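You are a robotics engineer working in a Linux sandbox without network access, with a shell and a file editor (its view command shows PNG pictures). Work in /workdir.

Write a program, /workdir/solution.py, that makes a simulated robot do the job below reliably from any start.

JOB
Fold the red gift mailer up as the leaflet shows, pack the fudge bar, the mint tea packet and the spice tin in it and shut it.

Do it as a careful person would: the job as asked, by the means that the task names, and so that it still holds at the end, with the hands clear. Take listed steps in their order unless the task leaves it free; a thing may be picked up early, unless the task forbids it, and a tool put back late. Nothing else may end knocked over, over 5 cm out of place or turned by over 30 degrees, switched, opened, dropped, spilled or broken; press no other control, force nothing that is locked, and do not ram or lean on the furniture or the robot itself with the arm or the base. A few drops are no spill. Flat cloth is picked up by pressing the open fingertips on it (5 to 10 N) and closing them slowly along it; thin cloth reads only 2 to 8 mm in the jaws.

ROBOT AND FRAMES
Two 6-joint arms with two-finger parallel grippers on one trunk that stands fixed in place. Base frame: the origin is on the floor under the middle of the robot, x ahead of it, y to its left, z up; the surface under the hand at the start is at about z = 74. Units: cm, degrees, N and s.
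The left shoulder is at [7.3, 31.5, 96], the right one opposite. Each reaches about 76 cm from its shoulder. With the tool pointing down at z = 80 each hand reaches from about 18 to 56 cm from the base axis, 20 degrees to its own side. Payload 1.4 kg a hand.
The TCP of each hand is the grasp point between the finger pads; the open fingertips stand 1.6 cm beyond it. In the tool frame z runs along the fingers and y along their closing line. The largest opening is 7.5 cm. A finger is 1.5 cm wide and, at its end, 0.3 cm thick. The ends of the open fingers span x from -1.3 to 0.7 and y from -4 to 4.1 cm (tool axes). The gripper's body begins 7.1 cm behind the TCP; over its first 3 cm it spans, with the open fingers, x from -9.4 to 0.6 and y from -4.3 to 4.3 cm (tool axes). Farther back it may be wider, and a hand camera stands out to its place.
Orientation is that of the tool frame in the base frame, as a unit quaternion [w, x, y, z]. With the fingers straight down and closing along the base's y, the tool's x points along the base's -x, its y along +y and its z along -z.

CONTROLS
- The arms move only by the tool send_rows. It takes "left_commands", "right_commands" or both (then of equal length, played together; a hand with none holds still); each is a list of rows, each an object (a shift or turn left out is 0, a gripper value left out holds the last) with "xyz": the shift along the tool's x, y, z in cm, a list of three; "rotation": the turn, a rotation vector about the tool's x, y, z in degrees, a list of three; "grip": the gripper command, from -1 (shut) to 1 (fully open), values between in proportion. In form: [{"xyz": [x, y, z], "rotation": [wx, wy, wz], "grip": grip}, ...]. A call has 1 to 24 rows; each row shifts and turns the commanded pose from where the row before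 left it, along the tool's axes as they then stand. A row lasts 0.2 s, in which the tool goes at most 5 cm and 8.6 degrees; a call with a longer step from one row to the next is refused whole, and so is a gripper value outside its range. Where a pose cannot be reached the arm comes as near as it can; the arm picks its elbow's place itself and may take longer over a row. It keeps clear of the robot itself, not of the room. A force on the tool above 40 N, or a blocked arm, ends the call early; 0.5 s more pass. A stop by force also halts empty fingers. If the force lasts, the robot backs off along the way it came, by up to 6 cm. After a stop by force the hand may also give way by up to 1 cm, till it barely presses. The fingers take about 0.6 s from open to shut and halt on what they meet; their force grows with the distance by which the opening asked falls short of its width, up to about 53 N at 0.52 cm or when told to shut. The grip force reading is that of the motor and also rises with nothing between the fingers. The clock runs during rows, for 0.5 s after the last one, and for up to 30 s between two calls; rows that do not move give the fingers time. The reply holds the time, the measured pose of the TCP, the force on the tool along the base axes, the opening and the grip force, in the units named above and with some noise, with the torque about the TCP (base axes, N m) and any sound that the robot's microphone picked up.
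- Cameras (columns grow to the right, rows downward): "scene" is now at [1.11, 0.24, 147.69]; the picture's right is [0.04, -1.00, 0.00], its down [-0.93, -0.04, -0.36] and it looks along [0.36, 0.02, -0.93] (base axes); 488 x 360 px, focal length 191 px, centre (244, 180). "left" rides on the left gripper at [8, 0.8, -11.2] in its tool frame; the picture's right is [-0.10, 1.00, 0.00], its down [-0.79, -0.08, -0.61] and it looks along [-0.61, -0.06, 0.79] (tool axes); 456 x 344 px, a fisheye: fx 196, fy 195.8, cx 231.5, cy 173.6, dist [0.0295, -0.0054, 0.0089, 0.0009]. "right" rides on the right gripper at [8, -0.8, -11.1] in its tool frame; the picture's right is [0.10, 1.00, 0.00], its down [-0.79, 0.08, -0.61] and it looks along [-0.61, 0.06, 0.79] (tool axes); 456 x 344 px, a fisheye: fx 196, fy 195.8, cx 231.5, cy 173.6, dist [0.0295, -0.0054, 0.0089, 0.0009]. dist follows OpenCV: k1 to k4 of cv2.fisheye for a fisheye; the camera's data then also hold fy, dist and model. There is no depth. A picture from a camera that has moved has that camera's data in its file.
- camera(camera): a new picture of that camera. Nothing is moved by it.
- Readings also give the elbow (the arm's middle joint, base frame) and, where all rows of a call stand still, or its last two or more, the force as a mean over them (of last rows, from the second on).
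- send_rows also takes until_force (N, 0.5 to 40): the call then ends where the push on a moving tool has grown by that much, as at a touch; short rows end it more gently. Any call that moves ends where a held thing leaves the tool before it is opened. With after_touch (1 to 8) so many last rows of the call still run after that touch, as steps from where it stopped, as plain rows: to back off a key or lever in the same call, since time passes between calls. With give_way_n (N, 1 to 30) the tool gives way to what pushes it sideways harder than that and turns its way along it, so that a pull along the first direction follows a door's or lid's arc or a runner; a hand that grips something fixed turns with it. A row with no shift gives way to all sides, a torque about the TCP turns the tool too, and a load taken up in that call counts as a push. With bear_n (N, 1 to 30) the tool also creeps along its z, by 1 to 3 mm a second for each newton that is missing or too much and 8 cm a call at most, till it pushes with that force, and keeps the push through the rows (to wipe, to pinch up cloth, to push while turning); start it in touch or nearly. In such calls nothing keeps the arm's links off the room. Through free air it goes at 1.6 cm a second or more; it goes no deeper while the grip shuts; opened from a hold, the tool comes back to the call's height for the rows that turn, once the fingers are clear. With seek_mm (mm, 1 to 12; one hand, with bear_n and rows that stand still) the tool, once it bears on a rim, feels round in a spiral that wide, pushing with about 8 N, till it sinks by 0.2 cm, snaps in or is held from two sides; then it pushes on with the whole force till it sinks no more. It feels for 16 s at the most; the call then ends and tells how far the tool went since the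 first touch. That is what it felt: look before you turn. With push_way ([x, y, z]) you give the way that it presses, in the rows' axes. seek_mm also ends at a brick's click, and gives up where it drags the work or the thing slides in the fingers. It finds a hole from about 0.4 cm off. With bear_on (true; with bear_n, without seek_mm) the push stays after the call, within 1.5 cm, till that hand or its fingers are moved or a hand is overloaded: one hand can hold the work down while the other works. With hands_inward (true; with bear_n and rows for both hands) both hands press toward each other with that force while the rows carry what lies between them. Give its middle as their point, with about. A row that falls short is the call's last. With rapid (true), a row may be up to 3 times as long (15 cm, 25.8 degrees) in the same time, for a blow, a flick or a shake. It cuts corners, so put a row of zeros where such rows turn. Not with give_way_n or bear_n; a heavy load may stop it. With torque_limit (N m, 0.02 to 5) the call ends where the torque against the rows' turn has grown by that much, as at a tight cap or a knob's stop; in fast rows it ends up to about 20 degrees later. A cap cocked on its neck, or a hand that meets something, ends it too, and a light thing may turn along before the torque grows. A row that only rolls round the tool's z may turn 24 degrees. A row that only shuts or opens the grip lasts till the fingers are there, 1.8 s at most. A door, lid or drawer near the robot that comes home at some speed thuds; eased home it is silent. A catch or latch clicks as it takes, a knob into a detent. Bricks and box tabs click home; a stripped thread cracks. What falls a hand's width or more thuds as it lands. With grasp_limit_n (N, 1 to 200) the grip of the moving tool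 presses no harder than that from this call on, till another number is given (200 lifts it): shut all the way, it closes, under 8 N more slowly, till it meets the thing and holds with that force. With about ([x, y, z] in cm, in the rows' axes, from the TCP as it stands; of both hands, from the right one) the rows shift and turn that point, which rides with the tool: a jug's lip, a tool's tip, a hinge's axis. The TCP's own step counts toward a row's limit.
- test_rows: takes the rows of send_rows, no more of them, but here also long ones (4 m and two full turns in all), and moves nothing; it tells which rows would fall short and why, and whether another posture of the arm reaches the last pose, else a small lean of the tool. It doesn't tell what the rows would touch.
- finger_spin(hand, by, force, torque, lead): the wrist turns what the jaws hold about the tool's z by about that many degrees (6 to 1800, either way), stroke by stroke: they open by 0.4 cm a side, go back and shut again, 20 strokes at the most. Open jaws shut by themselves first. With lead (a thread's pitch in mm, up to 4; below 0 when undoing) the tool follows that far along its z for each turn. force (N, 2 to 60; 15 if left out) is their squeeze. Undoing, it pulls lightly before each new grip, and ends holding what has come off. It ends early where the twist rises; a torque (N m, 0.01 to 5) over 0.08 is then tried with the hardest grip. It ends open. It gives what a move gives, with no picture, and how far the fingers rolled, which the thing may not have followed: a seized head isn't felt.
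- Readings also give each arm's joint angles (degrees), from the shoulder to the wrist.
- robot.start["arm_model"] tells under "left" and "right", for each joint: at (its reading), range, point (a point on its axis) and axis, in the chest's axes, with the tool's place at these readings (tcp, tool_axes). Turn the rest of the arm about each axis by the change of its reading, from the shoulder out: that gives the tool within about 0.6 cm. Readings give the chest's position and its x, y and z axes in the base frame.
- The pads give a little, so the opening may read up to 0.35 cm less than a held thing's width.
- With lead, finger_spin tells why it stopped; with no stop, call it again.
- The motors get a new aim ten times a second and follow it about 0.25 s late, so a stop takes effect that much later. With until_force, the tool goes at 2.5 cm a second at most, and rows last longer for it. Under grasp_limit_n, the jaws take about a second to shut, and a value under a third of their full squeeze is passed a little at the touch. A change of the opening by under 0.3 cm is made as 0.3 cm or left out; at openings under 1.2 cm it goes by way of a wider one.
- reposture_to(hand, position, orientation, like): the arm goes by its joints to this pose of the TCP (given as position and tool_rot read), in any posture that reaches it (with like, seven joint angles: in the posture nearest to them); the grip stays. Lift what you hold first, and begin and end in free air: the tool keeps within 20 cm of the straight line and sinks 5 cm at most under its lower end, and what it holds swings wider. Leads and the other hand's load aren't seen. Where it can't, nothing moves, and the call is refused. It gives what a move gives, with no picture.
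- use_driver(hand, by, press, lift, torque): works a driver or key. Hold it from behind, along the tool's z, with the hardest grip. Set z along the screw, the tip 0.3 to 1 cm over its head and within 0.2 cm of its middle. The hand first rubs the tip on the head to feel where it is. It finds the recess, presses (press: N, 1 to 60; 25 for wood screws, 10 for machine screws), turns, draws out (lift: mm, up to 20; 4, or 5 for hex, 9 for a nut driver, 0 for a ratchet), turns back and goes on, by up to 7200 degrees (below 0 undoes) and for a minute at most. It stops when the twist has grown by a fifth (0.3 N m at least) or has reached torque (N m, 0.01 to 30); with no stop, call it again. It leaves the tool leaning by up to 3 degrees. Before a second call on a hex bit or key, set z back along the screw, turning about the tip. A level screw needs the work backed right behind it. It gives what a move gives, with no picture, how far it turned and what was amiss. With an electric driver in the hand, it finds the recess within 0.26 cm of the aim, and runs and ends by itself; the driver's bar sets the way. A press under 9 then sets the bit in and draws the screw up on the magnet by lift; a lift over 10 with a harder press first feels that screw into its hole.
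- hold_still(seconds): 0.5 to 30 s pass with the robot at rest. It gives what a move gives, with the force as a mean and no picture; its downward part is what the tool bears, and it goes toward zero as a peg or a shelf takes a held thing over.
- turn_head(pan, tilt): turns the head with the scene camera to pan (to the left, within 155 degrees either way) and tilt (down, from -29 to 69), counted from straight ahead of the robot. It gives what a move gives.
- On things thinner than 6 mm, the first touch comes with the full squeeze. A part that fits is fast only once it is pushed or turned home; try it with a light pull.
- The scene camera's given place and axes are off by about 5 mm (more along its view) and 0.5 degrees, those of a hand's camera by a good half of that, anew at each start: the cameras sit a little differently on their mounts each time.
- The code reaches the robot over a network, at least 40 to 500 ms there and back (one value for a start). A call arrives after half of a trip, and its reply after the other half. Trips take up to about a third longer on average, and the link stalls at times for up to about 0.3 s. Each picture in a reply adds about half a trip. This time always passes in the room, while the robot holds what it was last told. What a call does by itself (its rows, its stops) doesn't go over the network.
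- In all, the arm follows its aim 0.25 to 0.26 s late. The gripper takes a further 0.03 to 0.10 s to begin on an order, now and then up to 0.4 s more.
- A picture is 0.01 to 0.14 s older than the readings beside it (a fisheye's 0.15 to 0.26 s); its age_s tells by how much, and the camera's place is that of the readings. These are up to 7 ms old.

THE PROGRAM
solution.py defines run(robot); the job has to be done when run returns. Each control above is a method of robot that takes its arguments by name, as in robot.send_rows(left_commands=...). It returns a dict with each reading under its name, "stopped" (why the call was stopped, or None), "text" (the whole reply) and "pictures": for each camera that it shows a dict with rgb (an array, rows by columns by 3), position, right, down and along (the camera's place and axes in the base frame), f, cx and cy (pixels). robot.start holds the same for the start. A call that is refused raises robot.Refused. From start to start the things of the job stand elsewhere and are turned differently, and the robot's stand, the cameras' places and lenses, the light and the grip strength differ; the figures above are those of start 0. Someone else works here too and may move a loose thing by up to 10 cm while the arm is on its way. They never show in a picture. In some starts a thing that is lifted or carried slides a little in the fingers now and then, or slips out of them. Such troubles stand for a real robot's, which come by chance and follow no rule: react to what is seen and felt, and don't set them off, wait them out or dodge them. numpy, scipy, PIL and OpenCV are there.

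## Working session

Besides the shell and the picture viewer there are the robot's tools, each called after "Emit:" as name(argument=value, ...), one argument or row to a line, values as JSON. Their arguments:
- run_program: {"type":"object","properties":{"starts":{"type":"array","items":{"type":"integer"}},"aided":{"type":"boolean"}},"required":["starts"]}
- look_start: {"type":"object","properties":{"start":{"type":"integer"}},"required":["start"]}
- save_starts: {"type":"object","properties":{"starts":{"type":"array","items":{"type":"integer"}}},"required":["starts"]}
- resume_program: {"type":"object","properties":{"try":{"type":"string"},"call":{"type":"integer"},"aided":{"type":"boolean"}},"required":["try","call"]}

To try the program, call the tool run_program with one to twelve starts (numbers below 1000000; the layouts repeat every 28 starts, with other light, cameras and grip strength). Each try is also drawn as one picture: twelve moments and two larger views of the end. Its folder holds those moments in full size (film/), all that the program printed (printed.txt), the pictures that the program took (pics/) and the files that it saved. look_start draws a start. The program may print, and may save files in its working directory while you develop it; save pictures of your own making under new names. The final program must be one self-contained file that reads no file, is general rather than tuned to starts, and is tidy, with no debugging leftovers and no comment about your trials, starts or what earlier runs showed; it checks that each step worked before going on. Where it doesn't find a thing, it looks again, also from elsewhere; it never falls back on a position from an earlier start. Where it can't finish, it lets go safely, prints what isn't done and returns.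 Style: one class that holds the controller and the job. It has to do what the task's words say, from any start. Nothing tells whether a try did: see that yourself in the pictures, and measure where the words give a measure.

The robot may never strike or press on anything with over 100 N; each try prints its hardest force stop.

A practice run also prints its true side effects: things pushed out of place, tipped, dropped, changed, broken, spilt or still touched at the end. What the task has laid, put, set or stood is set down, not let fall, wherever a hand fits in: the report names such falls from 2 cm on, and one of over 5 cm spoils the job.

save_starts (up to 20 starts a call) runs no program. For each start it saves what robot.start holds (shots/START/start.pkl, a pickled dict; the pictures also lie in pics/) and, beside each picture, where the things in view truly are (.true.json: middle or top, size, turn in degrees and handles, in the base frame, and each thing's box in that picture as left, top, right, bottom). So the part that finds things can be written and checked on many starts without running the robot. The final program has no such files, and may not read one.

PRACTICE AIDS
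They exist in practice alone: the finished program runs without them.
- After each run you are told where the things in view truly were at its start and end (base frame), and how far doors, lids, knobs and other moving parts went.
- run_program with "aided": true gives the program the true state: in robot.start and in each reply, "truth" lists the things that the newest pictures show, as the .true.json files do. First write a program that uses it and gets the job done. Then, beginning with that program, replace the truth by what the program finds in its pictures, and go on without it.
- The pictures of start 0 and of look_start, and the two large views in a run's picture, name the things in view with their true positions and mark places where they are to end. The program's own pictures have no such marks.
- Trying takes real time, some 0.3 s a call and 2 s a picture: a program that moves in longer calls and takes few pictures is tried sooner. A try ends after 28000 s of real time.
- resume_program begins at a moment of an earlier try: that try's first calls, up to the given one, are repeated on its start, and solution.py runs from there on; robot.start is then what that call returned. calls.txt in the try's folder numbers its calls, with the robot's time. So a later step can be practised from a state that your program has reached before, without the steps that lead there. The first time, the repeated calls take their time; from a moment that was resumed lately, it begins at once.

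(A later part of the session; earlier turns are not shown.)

View /workdir/runs/104_start89/film.png

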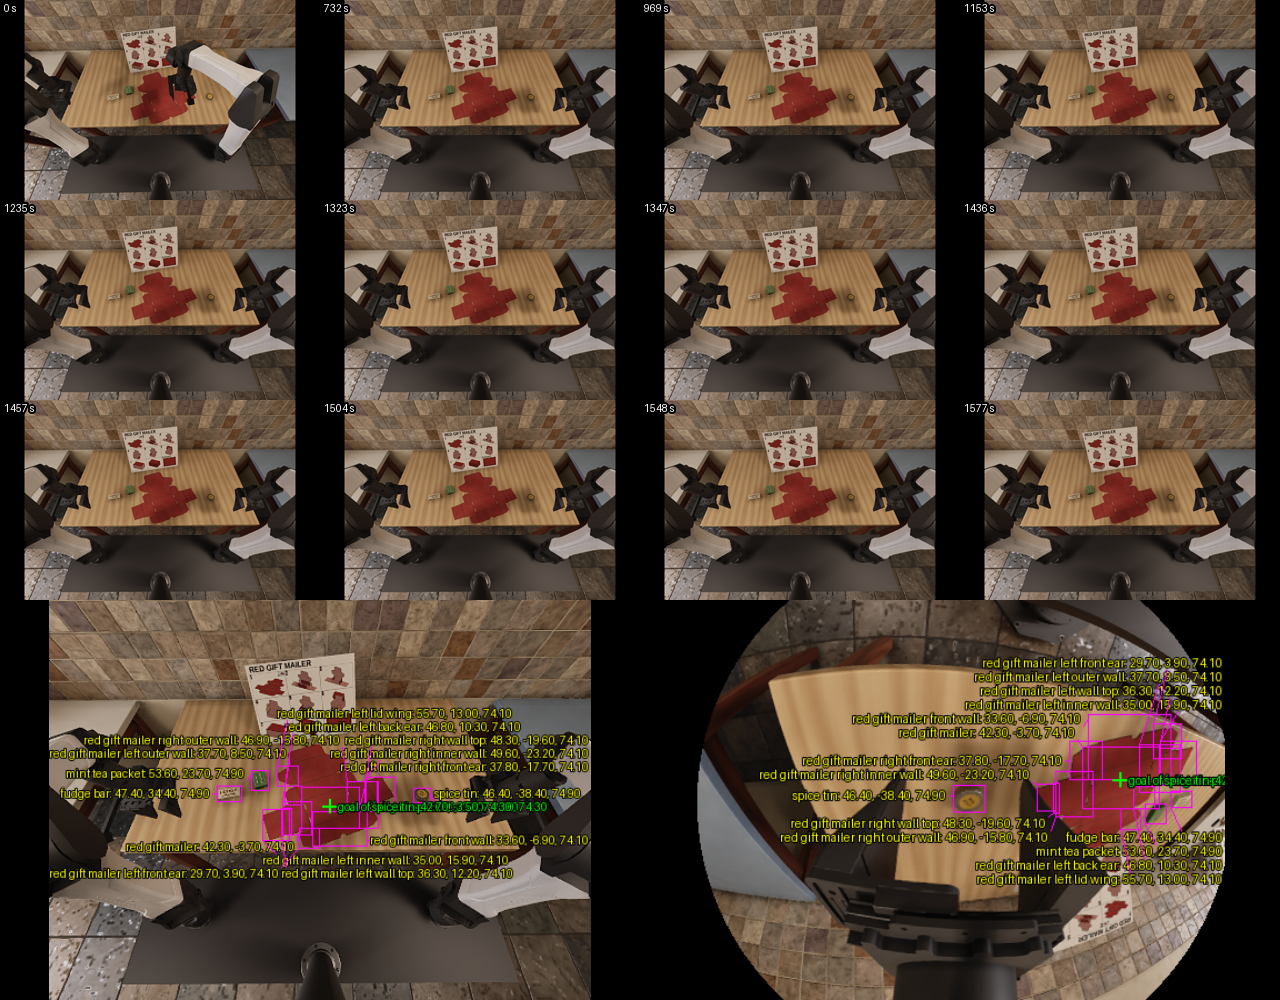

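View /workdir/runs/104_start92/film.png

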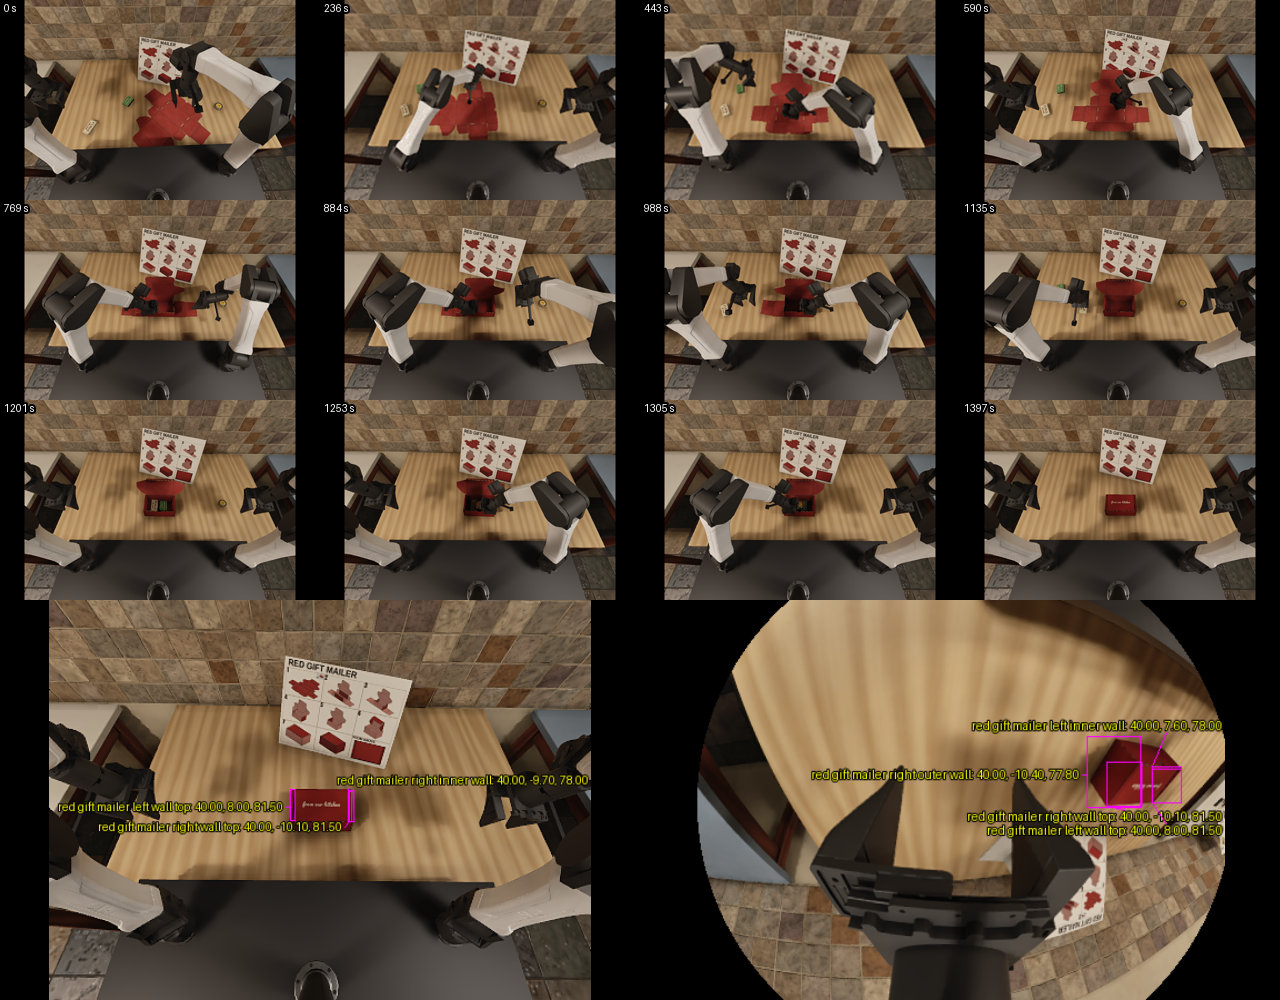

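```bash
cd /workdir; cat src/30_start.py src/35_push.py
```

```text
    # ---------------------------------------------------------------- moves in the mailer's frame

    def ground(self):
        """The mailer's frame as it would lie flat on the table."""
        return np.array([*self.x[:2], TABLE]), turn(self.x[5] * UP)

    def placed(self, hand, stop, frame=None):
        """A stop written for the right hand in the mailer's frame, as one for this hand in the base frame."""
        origin, axes = frame or self.ground()
        axes, stop = axes * [SIDE[hand], 1, 1], dict(stop)
        if 'at' in stop:
            stop['at'] = origin + axes @ np.asarray(stop['at'], float)
        if 'rot' in stop:
            stop['rot'] = axes @ stop['rot'] * [1, SIDE[hand], 1]
        if 'push' in stop:
            stop['push'] = axes @ np.asarray(stop['push'], float)
        if 'pad' in stop:
            stop['pad'] = np.asarray(stop['pad']) * [1, SIDE[hand], 1]
        return stop

    def work(self, hand, *stops, offset=TIP, pace=2.5, grip=None, **options):
        offset = np.asarray(offset) * [1, SIDE[hand], 1]
        self.move(hand, *[self.placed(hand, stop) for stop in stops], offset=offset, pace=pace, grip=grip, **options)

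    def local(self, hand, offset=TIP):
        """Where a tool point is in the mailer's frame, mirrored for the left hand."""
        origin, axes = self.ground()
        return (self.point(hand, np.asarray(offset) * [1, SIDE[hand], 1]) - origin) @ axes * [SIDE[hand], 1, 1]

    def reach(self, hand, *stops, offset=TIP, grip=None, **options):
        """Takes a hand by its joints through stops in the base frame."""
        goals = [self.posture(hand, stop['at'], stop['rot'], offset) for stop in stops]
        if any(goal is None for goal in goals):
            raise Trouble(f"the {hand} hand cannot reach {np.round(stops[-1]['at']).tolist()}")
        self.play({hand: self.swing(hand, goals, grip)}, **options)

    def travel(self, hand, *stops, offset=TIP, grip=None, frame=None, **options):
        self.reach(hand, *[self.placed(hand, stop, frame) for stop in stops], offset=np.asarray(offset) * [1, SIDE[hand], 1],
                   grip=grip, **options)

    def square(self, x=0., y=0.):
        """The frame of a mailer that lies at (x, y) with its lid away from the robot."""
        return np.array([x, y, TABLE]), about(UP, -90)

    def park(self, *hands):
        routes = {}
        for hand in hands:
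            stop = self.placed(hand, dict(at=(44, 29, 17), rot=aim(-90, 10, -10)), self.square())
            if np.linalg.norm(self.point(hand) - stop['at']) > 2:
                routes[hand] = self.swing(hand, [self.posture(hand, stop['at'], stop['rot'])], 1)
        if routes:
            self.play(routes)

    # ---------------------------------------------------------------- finding the blank

    def find_blank(self):
        """Finds the flat blank from the head, wherever it lies and however it is turned."""
        view = self.shoot('scene')
        self.x[:2] = 42, 0
        self.x = self.search(view, range(0, 360, 4))
        self.doubt(3)
        result = self.fit([view])
        if result['share'] < .5:
            raise Trouble('the blank is not in sight')
        self.accept([view], result)
        return view

    def calibrate(self):
        """Learns the errors of the arms and the cameras from pictures of the flat blank, which must lie still."""
        self.park(*HANDS)
        self.reading = self.robot.turn_head(pan=0, tilt=60)
        self.find_blank()
        origin, axes = self.frame()
        middle = origin + axes @ [0, 5, 0]
        frame = self.square(np.clip(middle[0] - 4, 35, 38), np.clip(middle[1], -4, 4))
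        views = []
        for hand in HANDS:
            for at, rot in (((8, 6, 10), aim(0, 40, -20)), ((2, 2, 12), aim(0, 15)), ((3, 8, 10), aim(-90, 0, -15)),
                            ((9, 4, 8), aim(-60, 10, 5)), ((8, 4, 9), aim(-150, 25))):
                self.travel(hand, dict(at=at, rot=rot), frame=frame)
                views.append(self.steady_shot(hand))
            self.park(hand)
        views.append(self.find_blank())
        result = self.fit(views, (14, 12, 10, 8, 6, 5, 4, 3, 3, 2, 2, 1.5, 1.5, 1.5), fingers=True)
        self.log(f"calibrated {result['share']:.2f}")
        if result['share'] > .7 and np.abs(self.frame()[0] - origin).max() < 1 and np.abs(self.frame()[1] - axes).max() < .05:
            self.accept(views, result)
            self.survey(views[-1])
            self.blank_place = self.work_place()

    # ---------------------------------------------------------------- pushing the blank into place

    def outline(self):
        """Points round the flat blank, as complex numbers."""
        half = np.array([4 - 13j, 11.6 - 12.5j, 14 - 11j, 24.2 - 5j, 24.2, 24.2 + 5j, 14 + 11j, 14.3 + 21.2j, 7.3 + 29.3j, 3 + 30.6j])
        return np.r_[half, -half.conj()]

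    def look_up(self, values, places):
        """Reads a map on the half-centimetre table grid at complex places."""
        return values[np.clip(2 * places.imag + 140, 0, 279).astype(int), np.clip(2 * places.real - 10, 0, 179).astype(int)]

    def leaflet_gap(self, place, yaw):
        return self.look_up(self.leaflet_map, place[..., None] + np.exp(1j * yaw)[..., None] * self.outline()).min(-1)

    def work_place(self):
        """The pose (place, yaw) nearest to the best one that leaves room between the table's edge and the leaflet."""
        x, y, yaw = np.meshgrid(np.arange(35, 44, .5), np.arange(-6, 6.1), [-90, -94, -98])
        gap = self.leaflet_gap(x + 1j * y, np.radians(yaw))
        cost = (np.abs(x - 39) + .2 * np.abs(y) + .1 * (-90 - yaw) + 5 * np.maximum(x - 39.5 + (yaw + 90) / 2.5, 0)
                + 3 * np.maximum(self.edge[0] + 10.5 - x, 0) + 3 * np.maximum(1.5 - gap, 0))
        best = cost.argmin()
        return x.flat[best] + 1j * y.flat[best], np.radians(yaw.flat[best])

    def misplaced(self, place, yaw, goal, slack=1.):
        """How many cm the blank has to go till it is near enough to a goal."""
        off, swing = place - goal[0], (yaw - goal[1] + np.pi) % (2 * np.pi) - np.pi
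        return (np.hypot(np.maximum(np.abs(off.real) - slack, 0), np.maximum(np.abs(off.imag) - 2 * slack, 0))
                + SLIDE_RADIUS * np.maximum(np.abs(swing) - np.radians(2.5) * slack, 0) + np.maximum(34.4 - place.real, 0))

    def slide(self, contact, force, length):
        """The blank's shift and turn in its own frame, when a finger at a contact pushes it for some length."""
        spin = ((contact - SLIDE_CENTRE).conj() * force).imag / SLIDE_RADIUS ** 2
        length = length / np.abs(force + 1j * spin * (contact - SLIDE_CENTRE))
        angle = spin * length
        return (force - 1j * spin * SLIDE_CENTRE) * length * np.exp(.5j * angle) * np.sinc(angle / (2 * np.pi)), angle

    def plan_pushes(self, goal, obstacles=(), sides_only=False, failed=()):
        """Beam search for strokes (hand, contact, inward, force, length, place, yaw) that bring the blank to a goal."""
        grid = self.table_grid(.5, 0)
        places = grid[..., 0] + 1j * grid[..., 1]
        free = np.min([np.abs(places - complex(*at[:2])) for at in obstacles] + [np.full(places.shape, 99.)], 0)
        gap = min(self.leaflet_gap(*goal) - .8, 2)
        card_cost = 8 * np.maximum(gap - self.leaflet_map, 0) + 8 * np.maximum(12 - grid[..., 0], 0) + 4 * np.maximum(5.5 - free, 0)
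        barred = (self.from_edge(grid) < 2) | (grid[..., 0] < 23) | (self.leaflet_map < 6) | (free < 6.5)

        def finger_cost(hand, at, way):
            out = at - complex(*self.arms[hand]['points'][0, :2])
            too_far = np.abs(out) + 6 * np.clip(.5 + (way * out.conj()).real / np.abs(out), 0, 1.2) > 59
            return 999 * (too_far | self.look_up(barred, at)) + .1 * np.maximum(SIDE[hand] * at.imag, 0)

        spots = [(complex(side * x, y), np.exp(1j * np.radians(90 + side * (way - 90))), np.exp(1j * np.radians(slant)))
                 for (x, y), way in PUSH_PLACES for side in (1, -1) for slant in (-10, 0, 10) if x > 20 or not sides_only]
        contact, inward, slant = np.array(spots).T[..., None]
        lengths = np.array([1, 2, 3.5, 6, 9, 13])
        effort = 3 + .1 * lengths + sum(5 * (np.abs(contact - spot) < 3) for spot in failed) + np.zeros(contact.shape)
        shift, spin = self.slide(contact, inward * slant, lengths)
        place, yaw, spent, plans = np.array([complex(*self.x[:2])]), self.x[5:6], np.zeros(1), [[]]
        visited = np.zeros(0)
        for _ in range(14):
            facing = np.exp(1j * yaw)[:, None, None]
            to_place, to_yaw = place[:, None, None] + facing * shift, yaw[:, None, None] + spin
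            to_facing = np.exp(1j * to_yaw)
            landing = place[:, None, None] + facing * (contact - 2 * inward)
            by_hand = np.array([np.maximum(finger_cost(hand, to_place + to_facing * contact, to_facing * inward),
                                           finger_cost(hand, landing, facing * inward)) for hand in HANDS])
            by_hand = np.maximum.accumulate(by_hand, -1)
            middle = to_place + to_facing * SLIDE_CENTRE
            strain = (self.look_up(card_cost, to_place[..., None] + to_facing[..., None] * self.outline()).max(-1)
                      + 8 * np.maximum(self.edge[0] + 8 - middle.real, 0))
            cost = spent[:, None, None] + effort + by_hand.min(0) + np.maximum.accumulate(strain, -1)
            left = self.misplaced(to_place, to_yaw, goal, .5)
            order = np.argsort(cost + left + 3 * (left > 0), None)[:20000]
            cells = np.round(middle / 1.5) + 1000 * np.round(to_yaw * 10)
            order = order[~np.isin(cells.flat[order], visited) | (left.flat[order] == 0)]
            order = order[np.sort(np.unique(cells.flat[order], return_index=True)[1])[:100]]
            visited = np.r_[visited, cells.flat[order]]
            plans = [plans[i] + [(HANDS[by_hand[:, i, k, n].argmin()], contact[k, 0], inward[k, 0], (inward * slant)[k, 0], lengths[n],
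                                  to_place[i, k, n], to_yaw[i, k, n])] for i, k, n in zip(*np.unravel_index(order, cost.shape))]
            place, yaw, spent = to_place.flat[order], to_yaw.flat[order], cost.flat[order]
            if left.flat[order[0]] == 0:
                break
        self.plan_cost = spent[0], left.flat[order[0]]
        return plans[0]

    def stroke(self, hand, contact, inward, force, length):
        """Sets the shut fingers on the table beside the blank and pushes it along an arc."""
        def stop(at, height=0., **more):
            return dict(at=np.array([at.real, at.imag, TABLE + height]), rot=rot, **more)

        shift, spin = self.slide(contact, force, np.linspace(0, length, 2 + int(length / 3)))
        path = np.r_[contact - 2 * inward, shift + np.exp(1j * spin) * (contact - .5 * inward)]
        path = complex(*self.x[:2]) + np.exp(1j * self.x[5]) * path
        ways, ahead = np.exp(1j * np.angle(np.diff(path))), np.degrees(np.angle(path[-1] - path[0]))
        options = []
        for aside in range(-90, 91, 30):
            for lean, forward in ((32, 0), (32, 12), (20, 12), (20, 24), (10, 24)):
                rot = about(heading(ahead + 90), forward) @ leaning(ahead + aside, lean)
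                q = self.posture(hand, **stop(path[1]))
                if q is not None:
                    sinking = self.compliance(hand, q, NOSE)[2]
                    jamming = sinking @ heading(ahead) / sinking[2]
                    options.append((max(jamming, -.3) + .2 * abs(q[5]) + .005 * forward, len(options), rot))
        for *_, rot in sorted(options):
            if all(self.can_reach(hand, **stop(at, height)) for at in path[[0, -1]] for height in (0, 8)):
                break
        else:
            return
        self.reach(hand, stop(path[0], 8), offset=NOSE, grip=-1)
        self.move(hand, stop(path[0], 2), stop(path[0], pace=.5), dict(push=-3 * UP, rows=2),
                  *[stop(at, pace=.8, push=(1.2 * way.real, 1.2 * way.imag, -3)) for at, way in zip(path[1:], ways)], offset=NOSE)
        self.log(f'pushed {np.degrees(np.arctan2(rot[1, 0], rot[0, 0])) - ahead:.0f}', hand, NOSE)
        lag = ((path[-1] - complex(*self.point(hand, NOSE)[:2])) / ways[-1]).real
        if lag > .4:
            self.move(hand, stop(path[-1] + min(lag, 2) * ways[-1], pace=.5, push=self.force[hand]), offset=NOSE)
            self.log('more', hand, NOSE)
        self.move(hand, stop(path[-1] - .7 * ways[-1], .3, pace=.7), stop(path[-1] - ways[-1], 8), offset=NOSE)

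    def align(self, goal):
        """Pushes the blank, stroke by stroke, till it lies at a goal. Once it is creased, its sides alone are pushed."""
        hand, failed = None, []
        for count in range(24):
            if self.misplaced(complex(*self.x[:2]), self.x[5], goal, 1 + .05 * count) == 0:
                return self.park(*HANDS)
            plan = self.plan_pushes(goal, self.treats.values(), self.angle('back') > 5, failed)
            *push, place, yaw = plan[0]
            if hand not in (None, push[0]):
                self.park(hand)
            hand, before = push[0], self.x[[0, 1, 5]]
            self.log(f'plan {len(plan)} {np.round(self.plan_cost, 1)} {hand} {push[1]:.1f} {push[4]} to {place:.1f} {np.degrees(yaw):.0f}')
            self.stroke(*push)
            self.x[[0, 1, 5]] = place.real, place.imag, yaw
            self.look(3)
            if np.abs((self.x[[0, 1, 5]] - before) * [1, 1, SLIDE_RADIUS]).max() < .15 * push[4]:
                failed.append(push[1])
        raise Trouble('the blank does not go where it is pushed')
```

```bash
cd /workdir; cmp solution.py v/final_104.py && echo same; wc -l solution.py; ls runs/104_start89 | head; ls runs/104_start89/pics | head -80; cat runs/104_start89/printed.txt | head -20
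```

```text
same
2044 solution.py
calls.txt
film
film.png
pics
printed.txt
solution.py
000_left.json
000_left.png
000_right.json
000_right.png
000_scene.json
000_scene.png
003_scene.json
003_scene.png
007_left.json
007_left.png
010_left.json
010_left.png
014_left.json
014_left.png
017_left.json
017_left.png
021_left.json
021_left.png
026_right.json
026_right.png
029_right.json
029_right.png
033_right.json
033_right.png
036_right.json
036_right.png
040_right.json
040_right.png
042_scene.json
042_scene.png
044_scene.json
044_scene.png
046_scene.json
046_scene.png
048_scene.json
048_scene.png
050_scene.json
050_scene.png
055_left.json
055_left.png
061_scene.json
061_scene.png
066_left.json
066_left.png
072_scene.json
072_scene.png
077_left.json
077_left.png
083_scene.json
083_scene.png
088_left.json
088_left.png
094_scene.json
094_scene.png
098_left.json
098_left.png
1001_left.json
1001_left.png
1006_scene.json
1006_scene.png
1010_left.json
1010_left.png
1015_scene.json
1015_scene.png
1019_left.json
1019_left.png
1023_scene.json
1023_scene.png
105_scene.json
105_scene.png
109_left.json
109_left.png
115_scene.json
115_scene.png
119_left.json
119_left.png
125_scene.json
125_scene.png
129_left.json
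129_left.png
Stopped because the front wall is not up. Not done: close the left side, close the right side, pack the fudge bar, pack the mint tea packet, pack the spice tin, shut the lid.
```

```bash
cd /workdir; cat src/25_table.py; cat src/70_job.py
```

```text
    # ---------------------------------------------------------------- the table, the leaflet and the treats

    def survey(self, view):
        """Finds the table's near edge as a line x = a + b y, and the leaflet's outline on the table."""
        ys = np.arange(-50, 50.1)
        a, b = np.meshgrid(np.arange(16, 40, .25), np.linspace(-.08, .08, 17))
        lines = np.stack(np.broadcast_arrays(a[..., None] + b[..., None] * ys, ys, TABLE), -1)
        inner, outer = (self.pixels(view, lines + [step, 0, 0]) for step in (.8, -.8))
        wood = np.hypot(sample(view['warm'], inner), sample(view['yellow'], inner)) < .15
        steps = np.clip(sample(view['light'], inner) - sample(view['light'], outer), -.2, .5) * wood * sample(view['clear'], outer)
        best = steps.sum(2).argmax()
        self.edge = np.array([a.flat[best], b.flat[best]])
        grid = self.table_grid(.5, 0)
        pixel = self.pixels(view, grid)
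        paper = (sample(view['warm'] + view['yellow'], pixel) < -.27) & (sample(view['clear'], pixel) > 0)
        paper &= (grid[..., 0] > self.edge[0] + 30) & (np.abs(grid[..., 1]) < 48)
        _, labels, stats, _ = cv2.connectedComponentsWithStats(paper.astype(np.uint8))
        large = np.isin(labels, 1 + np.flatnonzero(stats[1:, cv2.CC_STAT_AREA] > 300))
        outline = cv2.convexHull(np.argwhere(large.T).astype(np.int32)) if large.any() else np.array([[-1, -1]])
        inside = cv2.fillConvexPoly(np.zeros(large.shape, np.uint8), outline, 1)
        self.leaflet_map = (cv2.distanceTransform(1 - inside, cv2.DIST_L2, 5) - cv2.distanceTransform(inside, cv2.DIST_L2, 5)) / 2

    def from_leaflet(self, points):
        cells = np.clip((points[..., :2] - [5, -70]) * 2, 0, [179, 279]).astype(int)
        return self.leaflet_map[cells[..., 1], cells[..., 0]]

    def from_edge(self, points):
        return points[..., 0] - self.edge[0] - self.edge[1] * points[..., 1]

    def treat_marks(self, view, name, grid):
        """How much each place of a grid shows a treat's colour; for the pale fudge bar, seen from close by, also its print."""
        def closed(mark, gap):
            blot = np.ones((1 + 2 * round(gap / 2 / (grid[0, 1, 0] - grid[0, 0, 0])),) * 2, np.uint8)
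            return cv2.morphologyEx((mark * clear).astype(np.float32), cv2.MORPH_CLOSE, blot)

        pixel = self.pixels(view, grid)
        warm, yellow, clear = (sample(view[key], pixel) for key in ('warm', 'yellow', 'clear'))
        wood = (clear > 0) & (np.hypot(warm, yellow) < .25)
        if wood.any():
            warm, yellow = warm - np.median(warm[wood]), yellow - np.median(yellow[wood])
        green = np.clip(-warm / .3 - .3, 0, 1) * (yellow > -.2)
        if name == 'mint tea packet':
            return [closed(green, .8)]
        if name == 'spice tin':
            return [closed(np.clip(yellow / .4, -.2, 1) * (np.abs(warm) < .15), .8)]
        pale = (closed(green, 2) < .7) & (warm > -.3) & (sample(view['redness'], pixel) < .33)
        cream = closed(np.clip(-(warm + yellow) / .16 - .4, 0, 1) * pale, .8)
        if view['name'] not in HANDS:
            return [cream]
        ink = sample(cv2.morphologyEx(view['light'], cv2.MORPH_BLACKHAT, np.ones((7, 7), np.uint8)), pixel)
        return [cream, closed(np.clip(ink / .08 - .5, 0, 1) * pale, 1.2)]

    def match_treat(self, view, name, grid, yaws):
        """Slides a treat's shape over its marks on a grid of places; gives the best score and (x, y, yaw)."""
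        cell, marks = grid[0, 1, 0] - grid[0, 0, 0], self.treat_marks(view, name, grid)
        reach = round(6.5 / cell)
        places = np.stack(np.meshgrid(*[np.arange(-reach, reach + 1) * cell] * 2), -1)
        ray = grid.mean((0, 1)) - self.place_camera(view)[0]
        allowed = (self.from_leaflet(grid) > 2) & (self.from_edge(grid) > -1) & (np.abs(grid[..., 1]) < 60)
        allowed[:reach // 2] = allowed[-reach // 2:] = allowed[:, :reach // 2] = allowed[:, -reach // 2:] = False
        best = 0., None
        for yaw in yaws:
            if name == 'spice tin':
                outlines = [np.linalg.norm(places, axis=-1) - 1.7]
            else:
                levels = np.linspace(0, -THICK, 5)[:, None, None, None]
                cuts = (np.abs((places + levels * ray[:2] / ray[2]) @ about(UP, yaw)[:2, :2]) - TREATS[name]).max(-1)
                outlines = cuts.min(0), cuts[0] + .3
            scores = allowed
            for mark, outside in zip(marks, outlines):
                inner, ring = np.clip(.5 - outside / cell, 0, 1), np.clip(.5 - (outside - 1.2) / cell, 0, 1)
                shape = inner / inner.sum() - (ring - inner) / (ring - inner).sum()
                score = cv2.filter2D(mark, -1, shape.astype(np.float32), borderType=cv2.BORDER_REPLICATE)
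                scores = scores * np.maximum(score, 0) ** (1 / len(marks))
            if scores.max() > best[0]:
                best = scores.max(), np.array([*grid.reshape(-1, 3)[scores.argmax(), :2], yaw])
        return best

    def find_treat(self, view, name, near=None, reach=5.):
        """Where a view shows a treat on the table, anywhere or near a place, or None."""
        def patch(middle, reach, cell):
            steps = np.arange(-reach, reach + cell / 2, cell)
            return np.stack(np.broadcast_arrays(middle[0] + steps, middle[1] + steps[:, None], TABLE + THICK), -1)

        grid = self.table_grid(.5, THICK) if near is None else patch(near, reach + 3, .25)
        yaws = np.zeros(1) if name == 'spice tin' else np.arange(0, 180, 15.)
        place = self.match_treat(view, name, grid, yaws)[1]
        if place is None:
            return None
        score, place = self.match_treat(view, name, patch(place, 8, .15), place[2] + (yaws - yaws.mean()) / 7)
        self.score = score
        return place if score > (.33 if name == 'spice tin' else .4 if view['name'] in HANDS else .52) else None

    def in_box(self, view, place):
        """Whether a treat that a view shows at a place lies in the box, in truth."""
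        at = self.place_camera(view)[0]
        return self.cast(*self.unfold(self.x)[:2], at, unit([[*place[:2], TABLE + THICK] - at]))[0][0] >= 0

    # ---------------------------------------------------------------- the job

    def recover(self):
        """Lets go of everything, parks the hands and looks the mailer over."""
        for hand in sorted(HANDS, key=lambda hand: hand in self.pinned):
            self.pinned.pop(hand, None)
            x, y, z = self.local(hand)
            if z < 14:
                with contextlib.suppress(Trouble):
                    self.work(hand, dict(at=(x, y, z)), partly=True)
                    self.set_grip(hand, max(self.reading[hand + '_gripper_width'] / 3.75 - 1, -.3), grasp_limit_n=200)
                    self.work(hand, dict(at=(x + 5 * (10 < x < 30), y, max(z, 11))), dict(at=(max(x + 5, 20), y, 14)), partly=True)
            self.park(hand)
        self.front_holder = None
        self.doubt(0, 7)

    def insist(self, what, done, step, *arguments, tries=4):
        """Repeats a step till it is seen to have worked."""
        for _ in range(tries):
            if not done():
                self.log(f'>> {what}')
                try:
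                    step(*arguments)
                except (Trouble, self.robot.Refused):
                    self.log(f'TROUBLE {sys.exc_info()[1]}')
                    self.recover()
                    if self.blank_place:
                        self.look(3)
        if not done():
            raise Trouble(what)

    def place_blank(self):
        """Brings the blank to where the hands reach all of it; once it is creased, roughly there will do.

        Gives the hand that is nearer to its wing.
        """
        slack = 1 if self.angle('back') < 5 else 3.5
        if not self.treats or self.misplaced(complex(*self.x[:2]), self.x[5], self.blank_place, slack) > 0:
            self.park(*HANDS)
            self.clear_table(self.blank_place)
            self.look(3)
            self.align(self.blank_place)
        return min(HANDS, key=lambda hand: self.homeward(hand, self.placed(hand, dict(at=(10, 23, 0)))['at']))

    def raise_front(self):
        hand = self.place_blank()
        (self.fold_front if self.angle('front') > 10 else self.crease_front if self.angle('back') > 5 else self.crease_back)(hand)

    def raise_rear(self):
        hand = self.place_blank()
        (self.fold_back if self.angle('back') > 22 else self.raise_back)(hand)

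    def close_side(self, hand):
        self.take_front(OTHER[hand])
        clicks, rolled = self.clicks, self.angle(hand + ' top') + self.angle(hand + ' inner')
        if rolled + self.angle(hand + ' outer') < 12:
            return self.crease_side(hand)
        standing = rolled > 160 and self.angle(hand + ' outer') > 80
        sprung = not standing and self.angle(hand + ' outer') > 18
        if self.done and not standing:
            self.open_wing(hand)
        for _ in range(0 if self.done else 2):
            if self.angle('front') < 85.5:
                self.straighten_front()
            if self.angle('back') < (85 if standing else 77 if sprung else 84.5):
                self.straighten_back(hand)
        if not self.done and not standing and rolled < 60:
            self.ease_lid(hand, 6.6 if sprung else 6)
        if standing:
            self.travel(hand, dict(at=(22, -4, 13), rot=aim(-90, 0, -21)), dict(at=(9, -2, 11), rot=aim(-90, 0, -21)), grip=-.3)
        else:
            self.roll_side(hand)
        self.latch_side(hand, clicks)

    def close_lid(self):
        """Shuts the lid. The other hand holds the box as long as the lid leans back and leaves it room."""
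        hand = 'left' if self.x[1] < -6 else 'right'
        if self.lid_lean() > -14:
            self.free_hands()
            self.view_lid(hand, self.angle('lid'), self.angle('flap'))
        if self.lid_lean() < 62:
            if self.lid_lean() < -14:
                self.take_front(OTHER[hand])
            lean = self.catch_flap(hand)
            if self.front_holder:
                self.leave_front()
                self.park(OTHER[hand])
            else:
                self.expect(6, lid=lean + 90 - self.angle('back'), flap=114)
                self.look(1.5)
            self.shut_lid(hand, lean)
        self.press_lid(hand)
        self.view_lid(hand, 87, 92)
        self.shut = self.lid_lean() > 86

    def do_job(self):
        self.insist('the blank is not found', lambda: self.blank_place, self.calibrate)
        self.insist('the front wall is not up', lambda: self.angle('front') > 70, self.raise_front, tries=12)
        if not self.done:
            self.insist('the back wall is not up', lambda: self.angle('back') > 86, self.raise_rear, tries=6)
        for hand in (OTHER[self.hooked], self.hooked):
            if hand in self.done:
                continue
            for wall in ('back', 'front'):
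                self.insist(f'the {hand} {wall} ear is not in', lambda: self.angle(f'{hand} {wall} ear') > 82, self.fold_ear, hand, wall)
            self.insist(f'the {hand} side is not latched', lambda: hand in self.done, self.close_side, hand, tries=6)
        self.insist('the tuck flap is not bent', lambda: self.angle('flap') > 58, self.bend_flap, self.hooked)
        if len(self.packed) < len(TREATS):
            self.free_hands()
        for name in TREATS:
            self.insist(f'the {name} is not packed', lambda: name in self.packed, self.pack, name, tries=6)
        for hand in HANDS:
            self.insist(f'the {hand} wing is not folded', lambda: self.angle(hand + ' wing') > 90, self.fold_wing, hand)
        self.insist('the lid is not shut', lambda: self.shut, self.close_lid, tries=5)
        self.free_hands()

    def give_up(self, reason):
        """Lets go, and tells what is left to do."""
        left = [f'close the {hand} side' for hand in HANDS if hand not in self.done]
        left += [f'pack the {name}' for name in TREATS if name not in self.packed] + ['shut the lid'] * (not self.shut)
        print(f"Stopped because {reason}. Not done: {', '.join(left) or 'park the hands'}.")
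        try:
            self.recover()
        except (Trouble, self.robot.Refused):
            print('The hands could not be parked.')


def run(robot):
    job = MailerJob(robot)
    try:
        job.do_job()
    except (Trouble, robot.Refused) as reason:
        job.give_up(reason)
```

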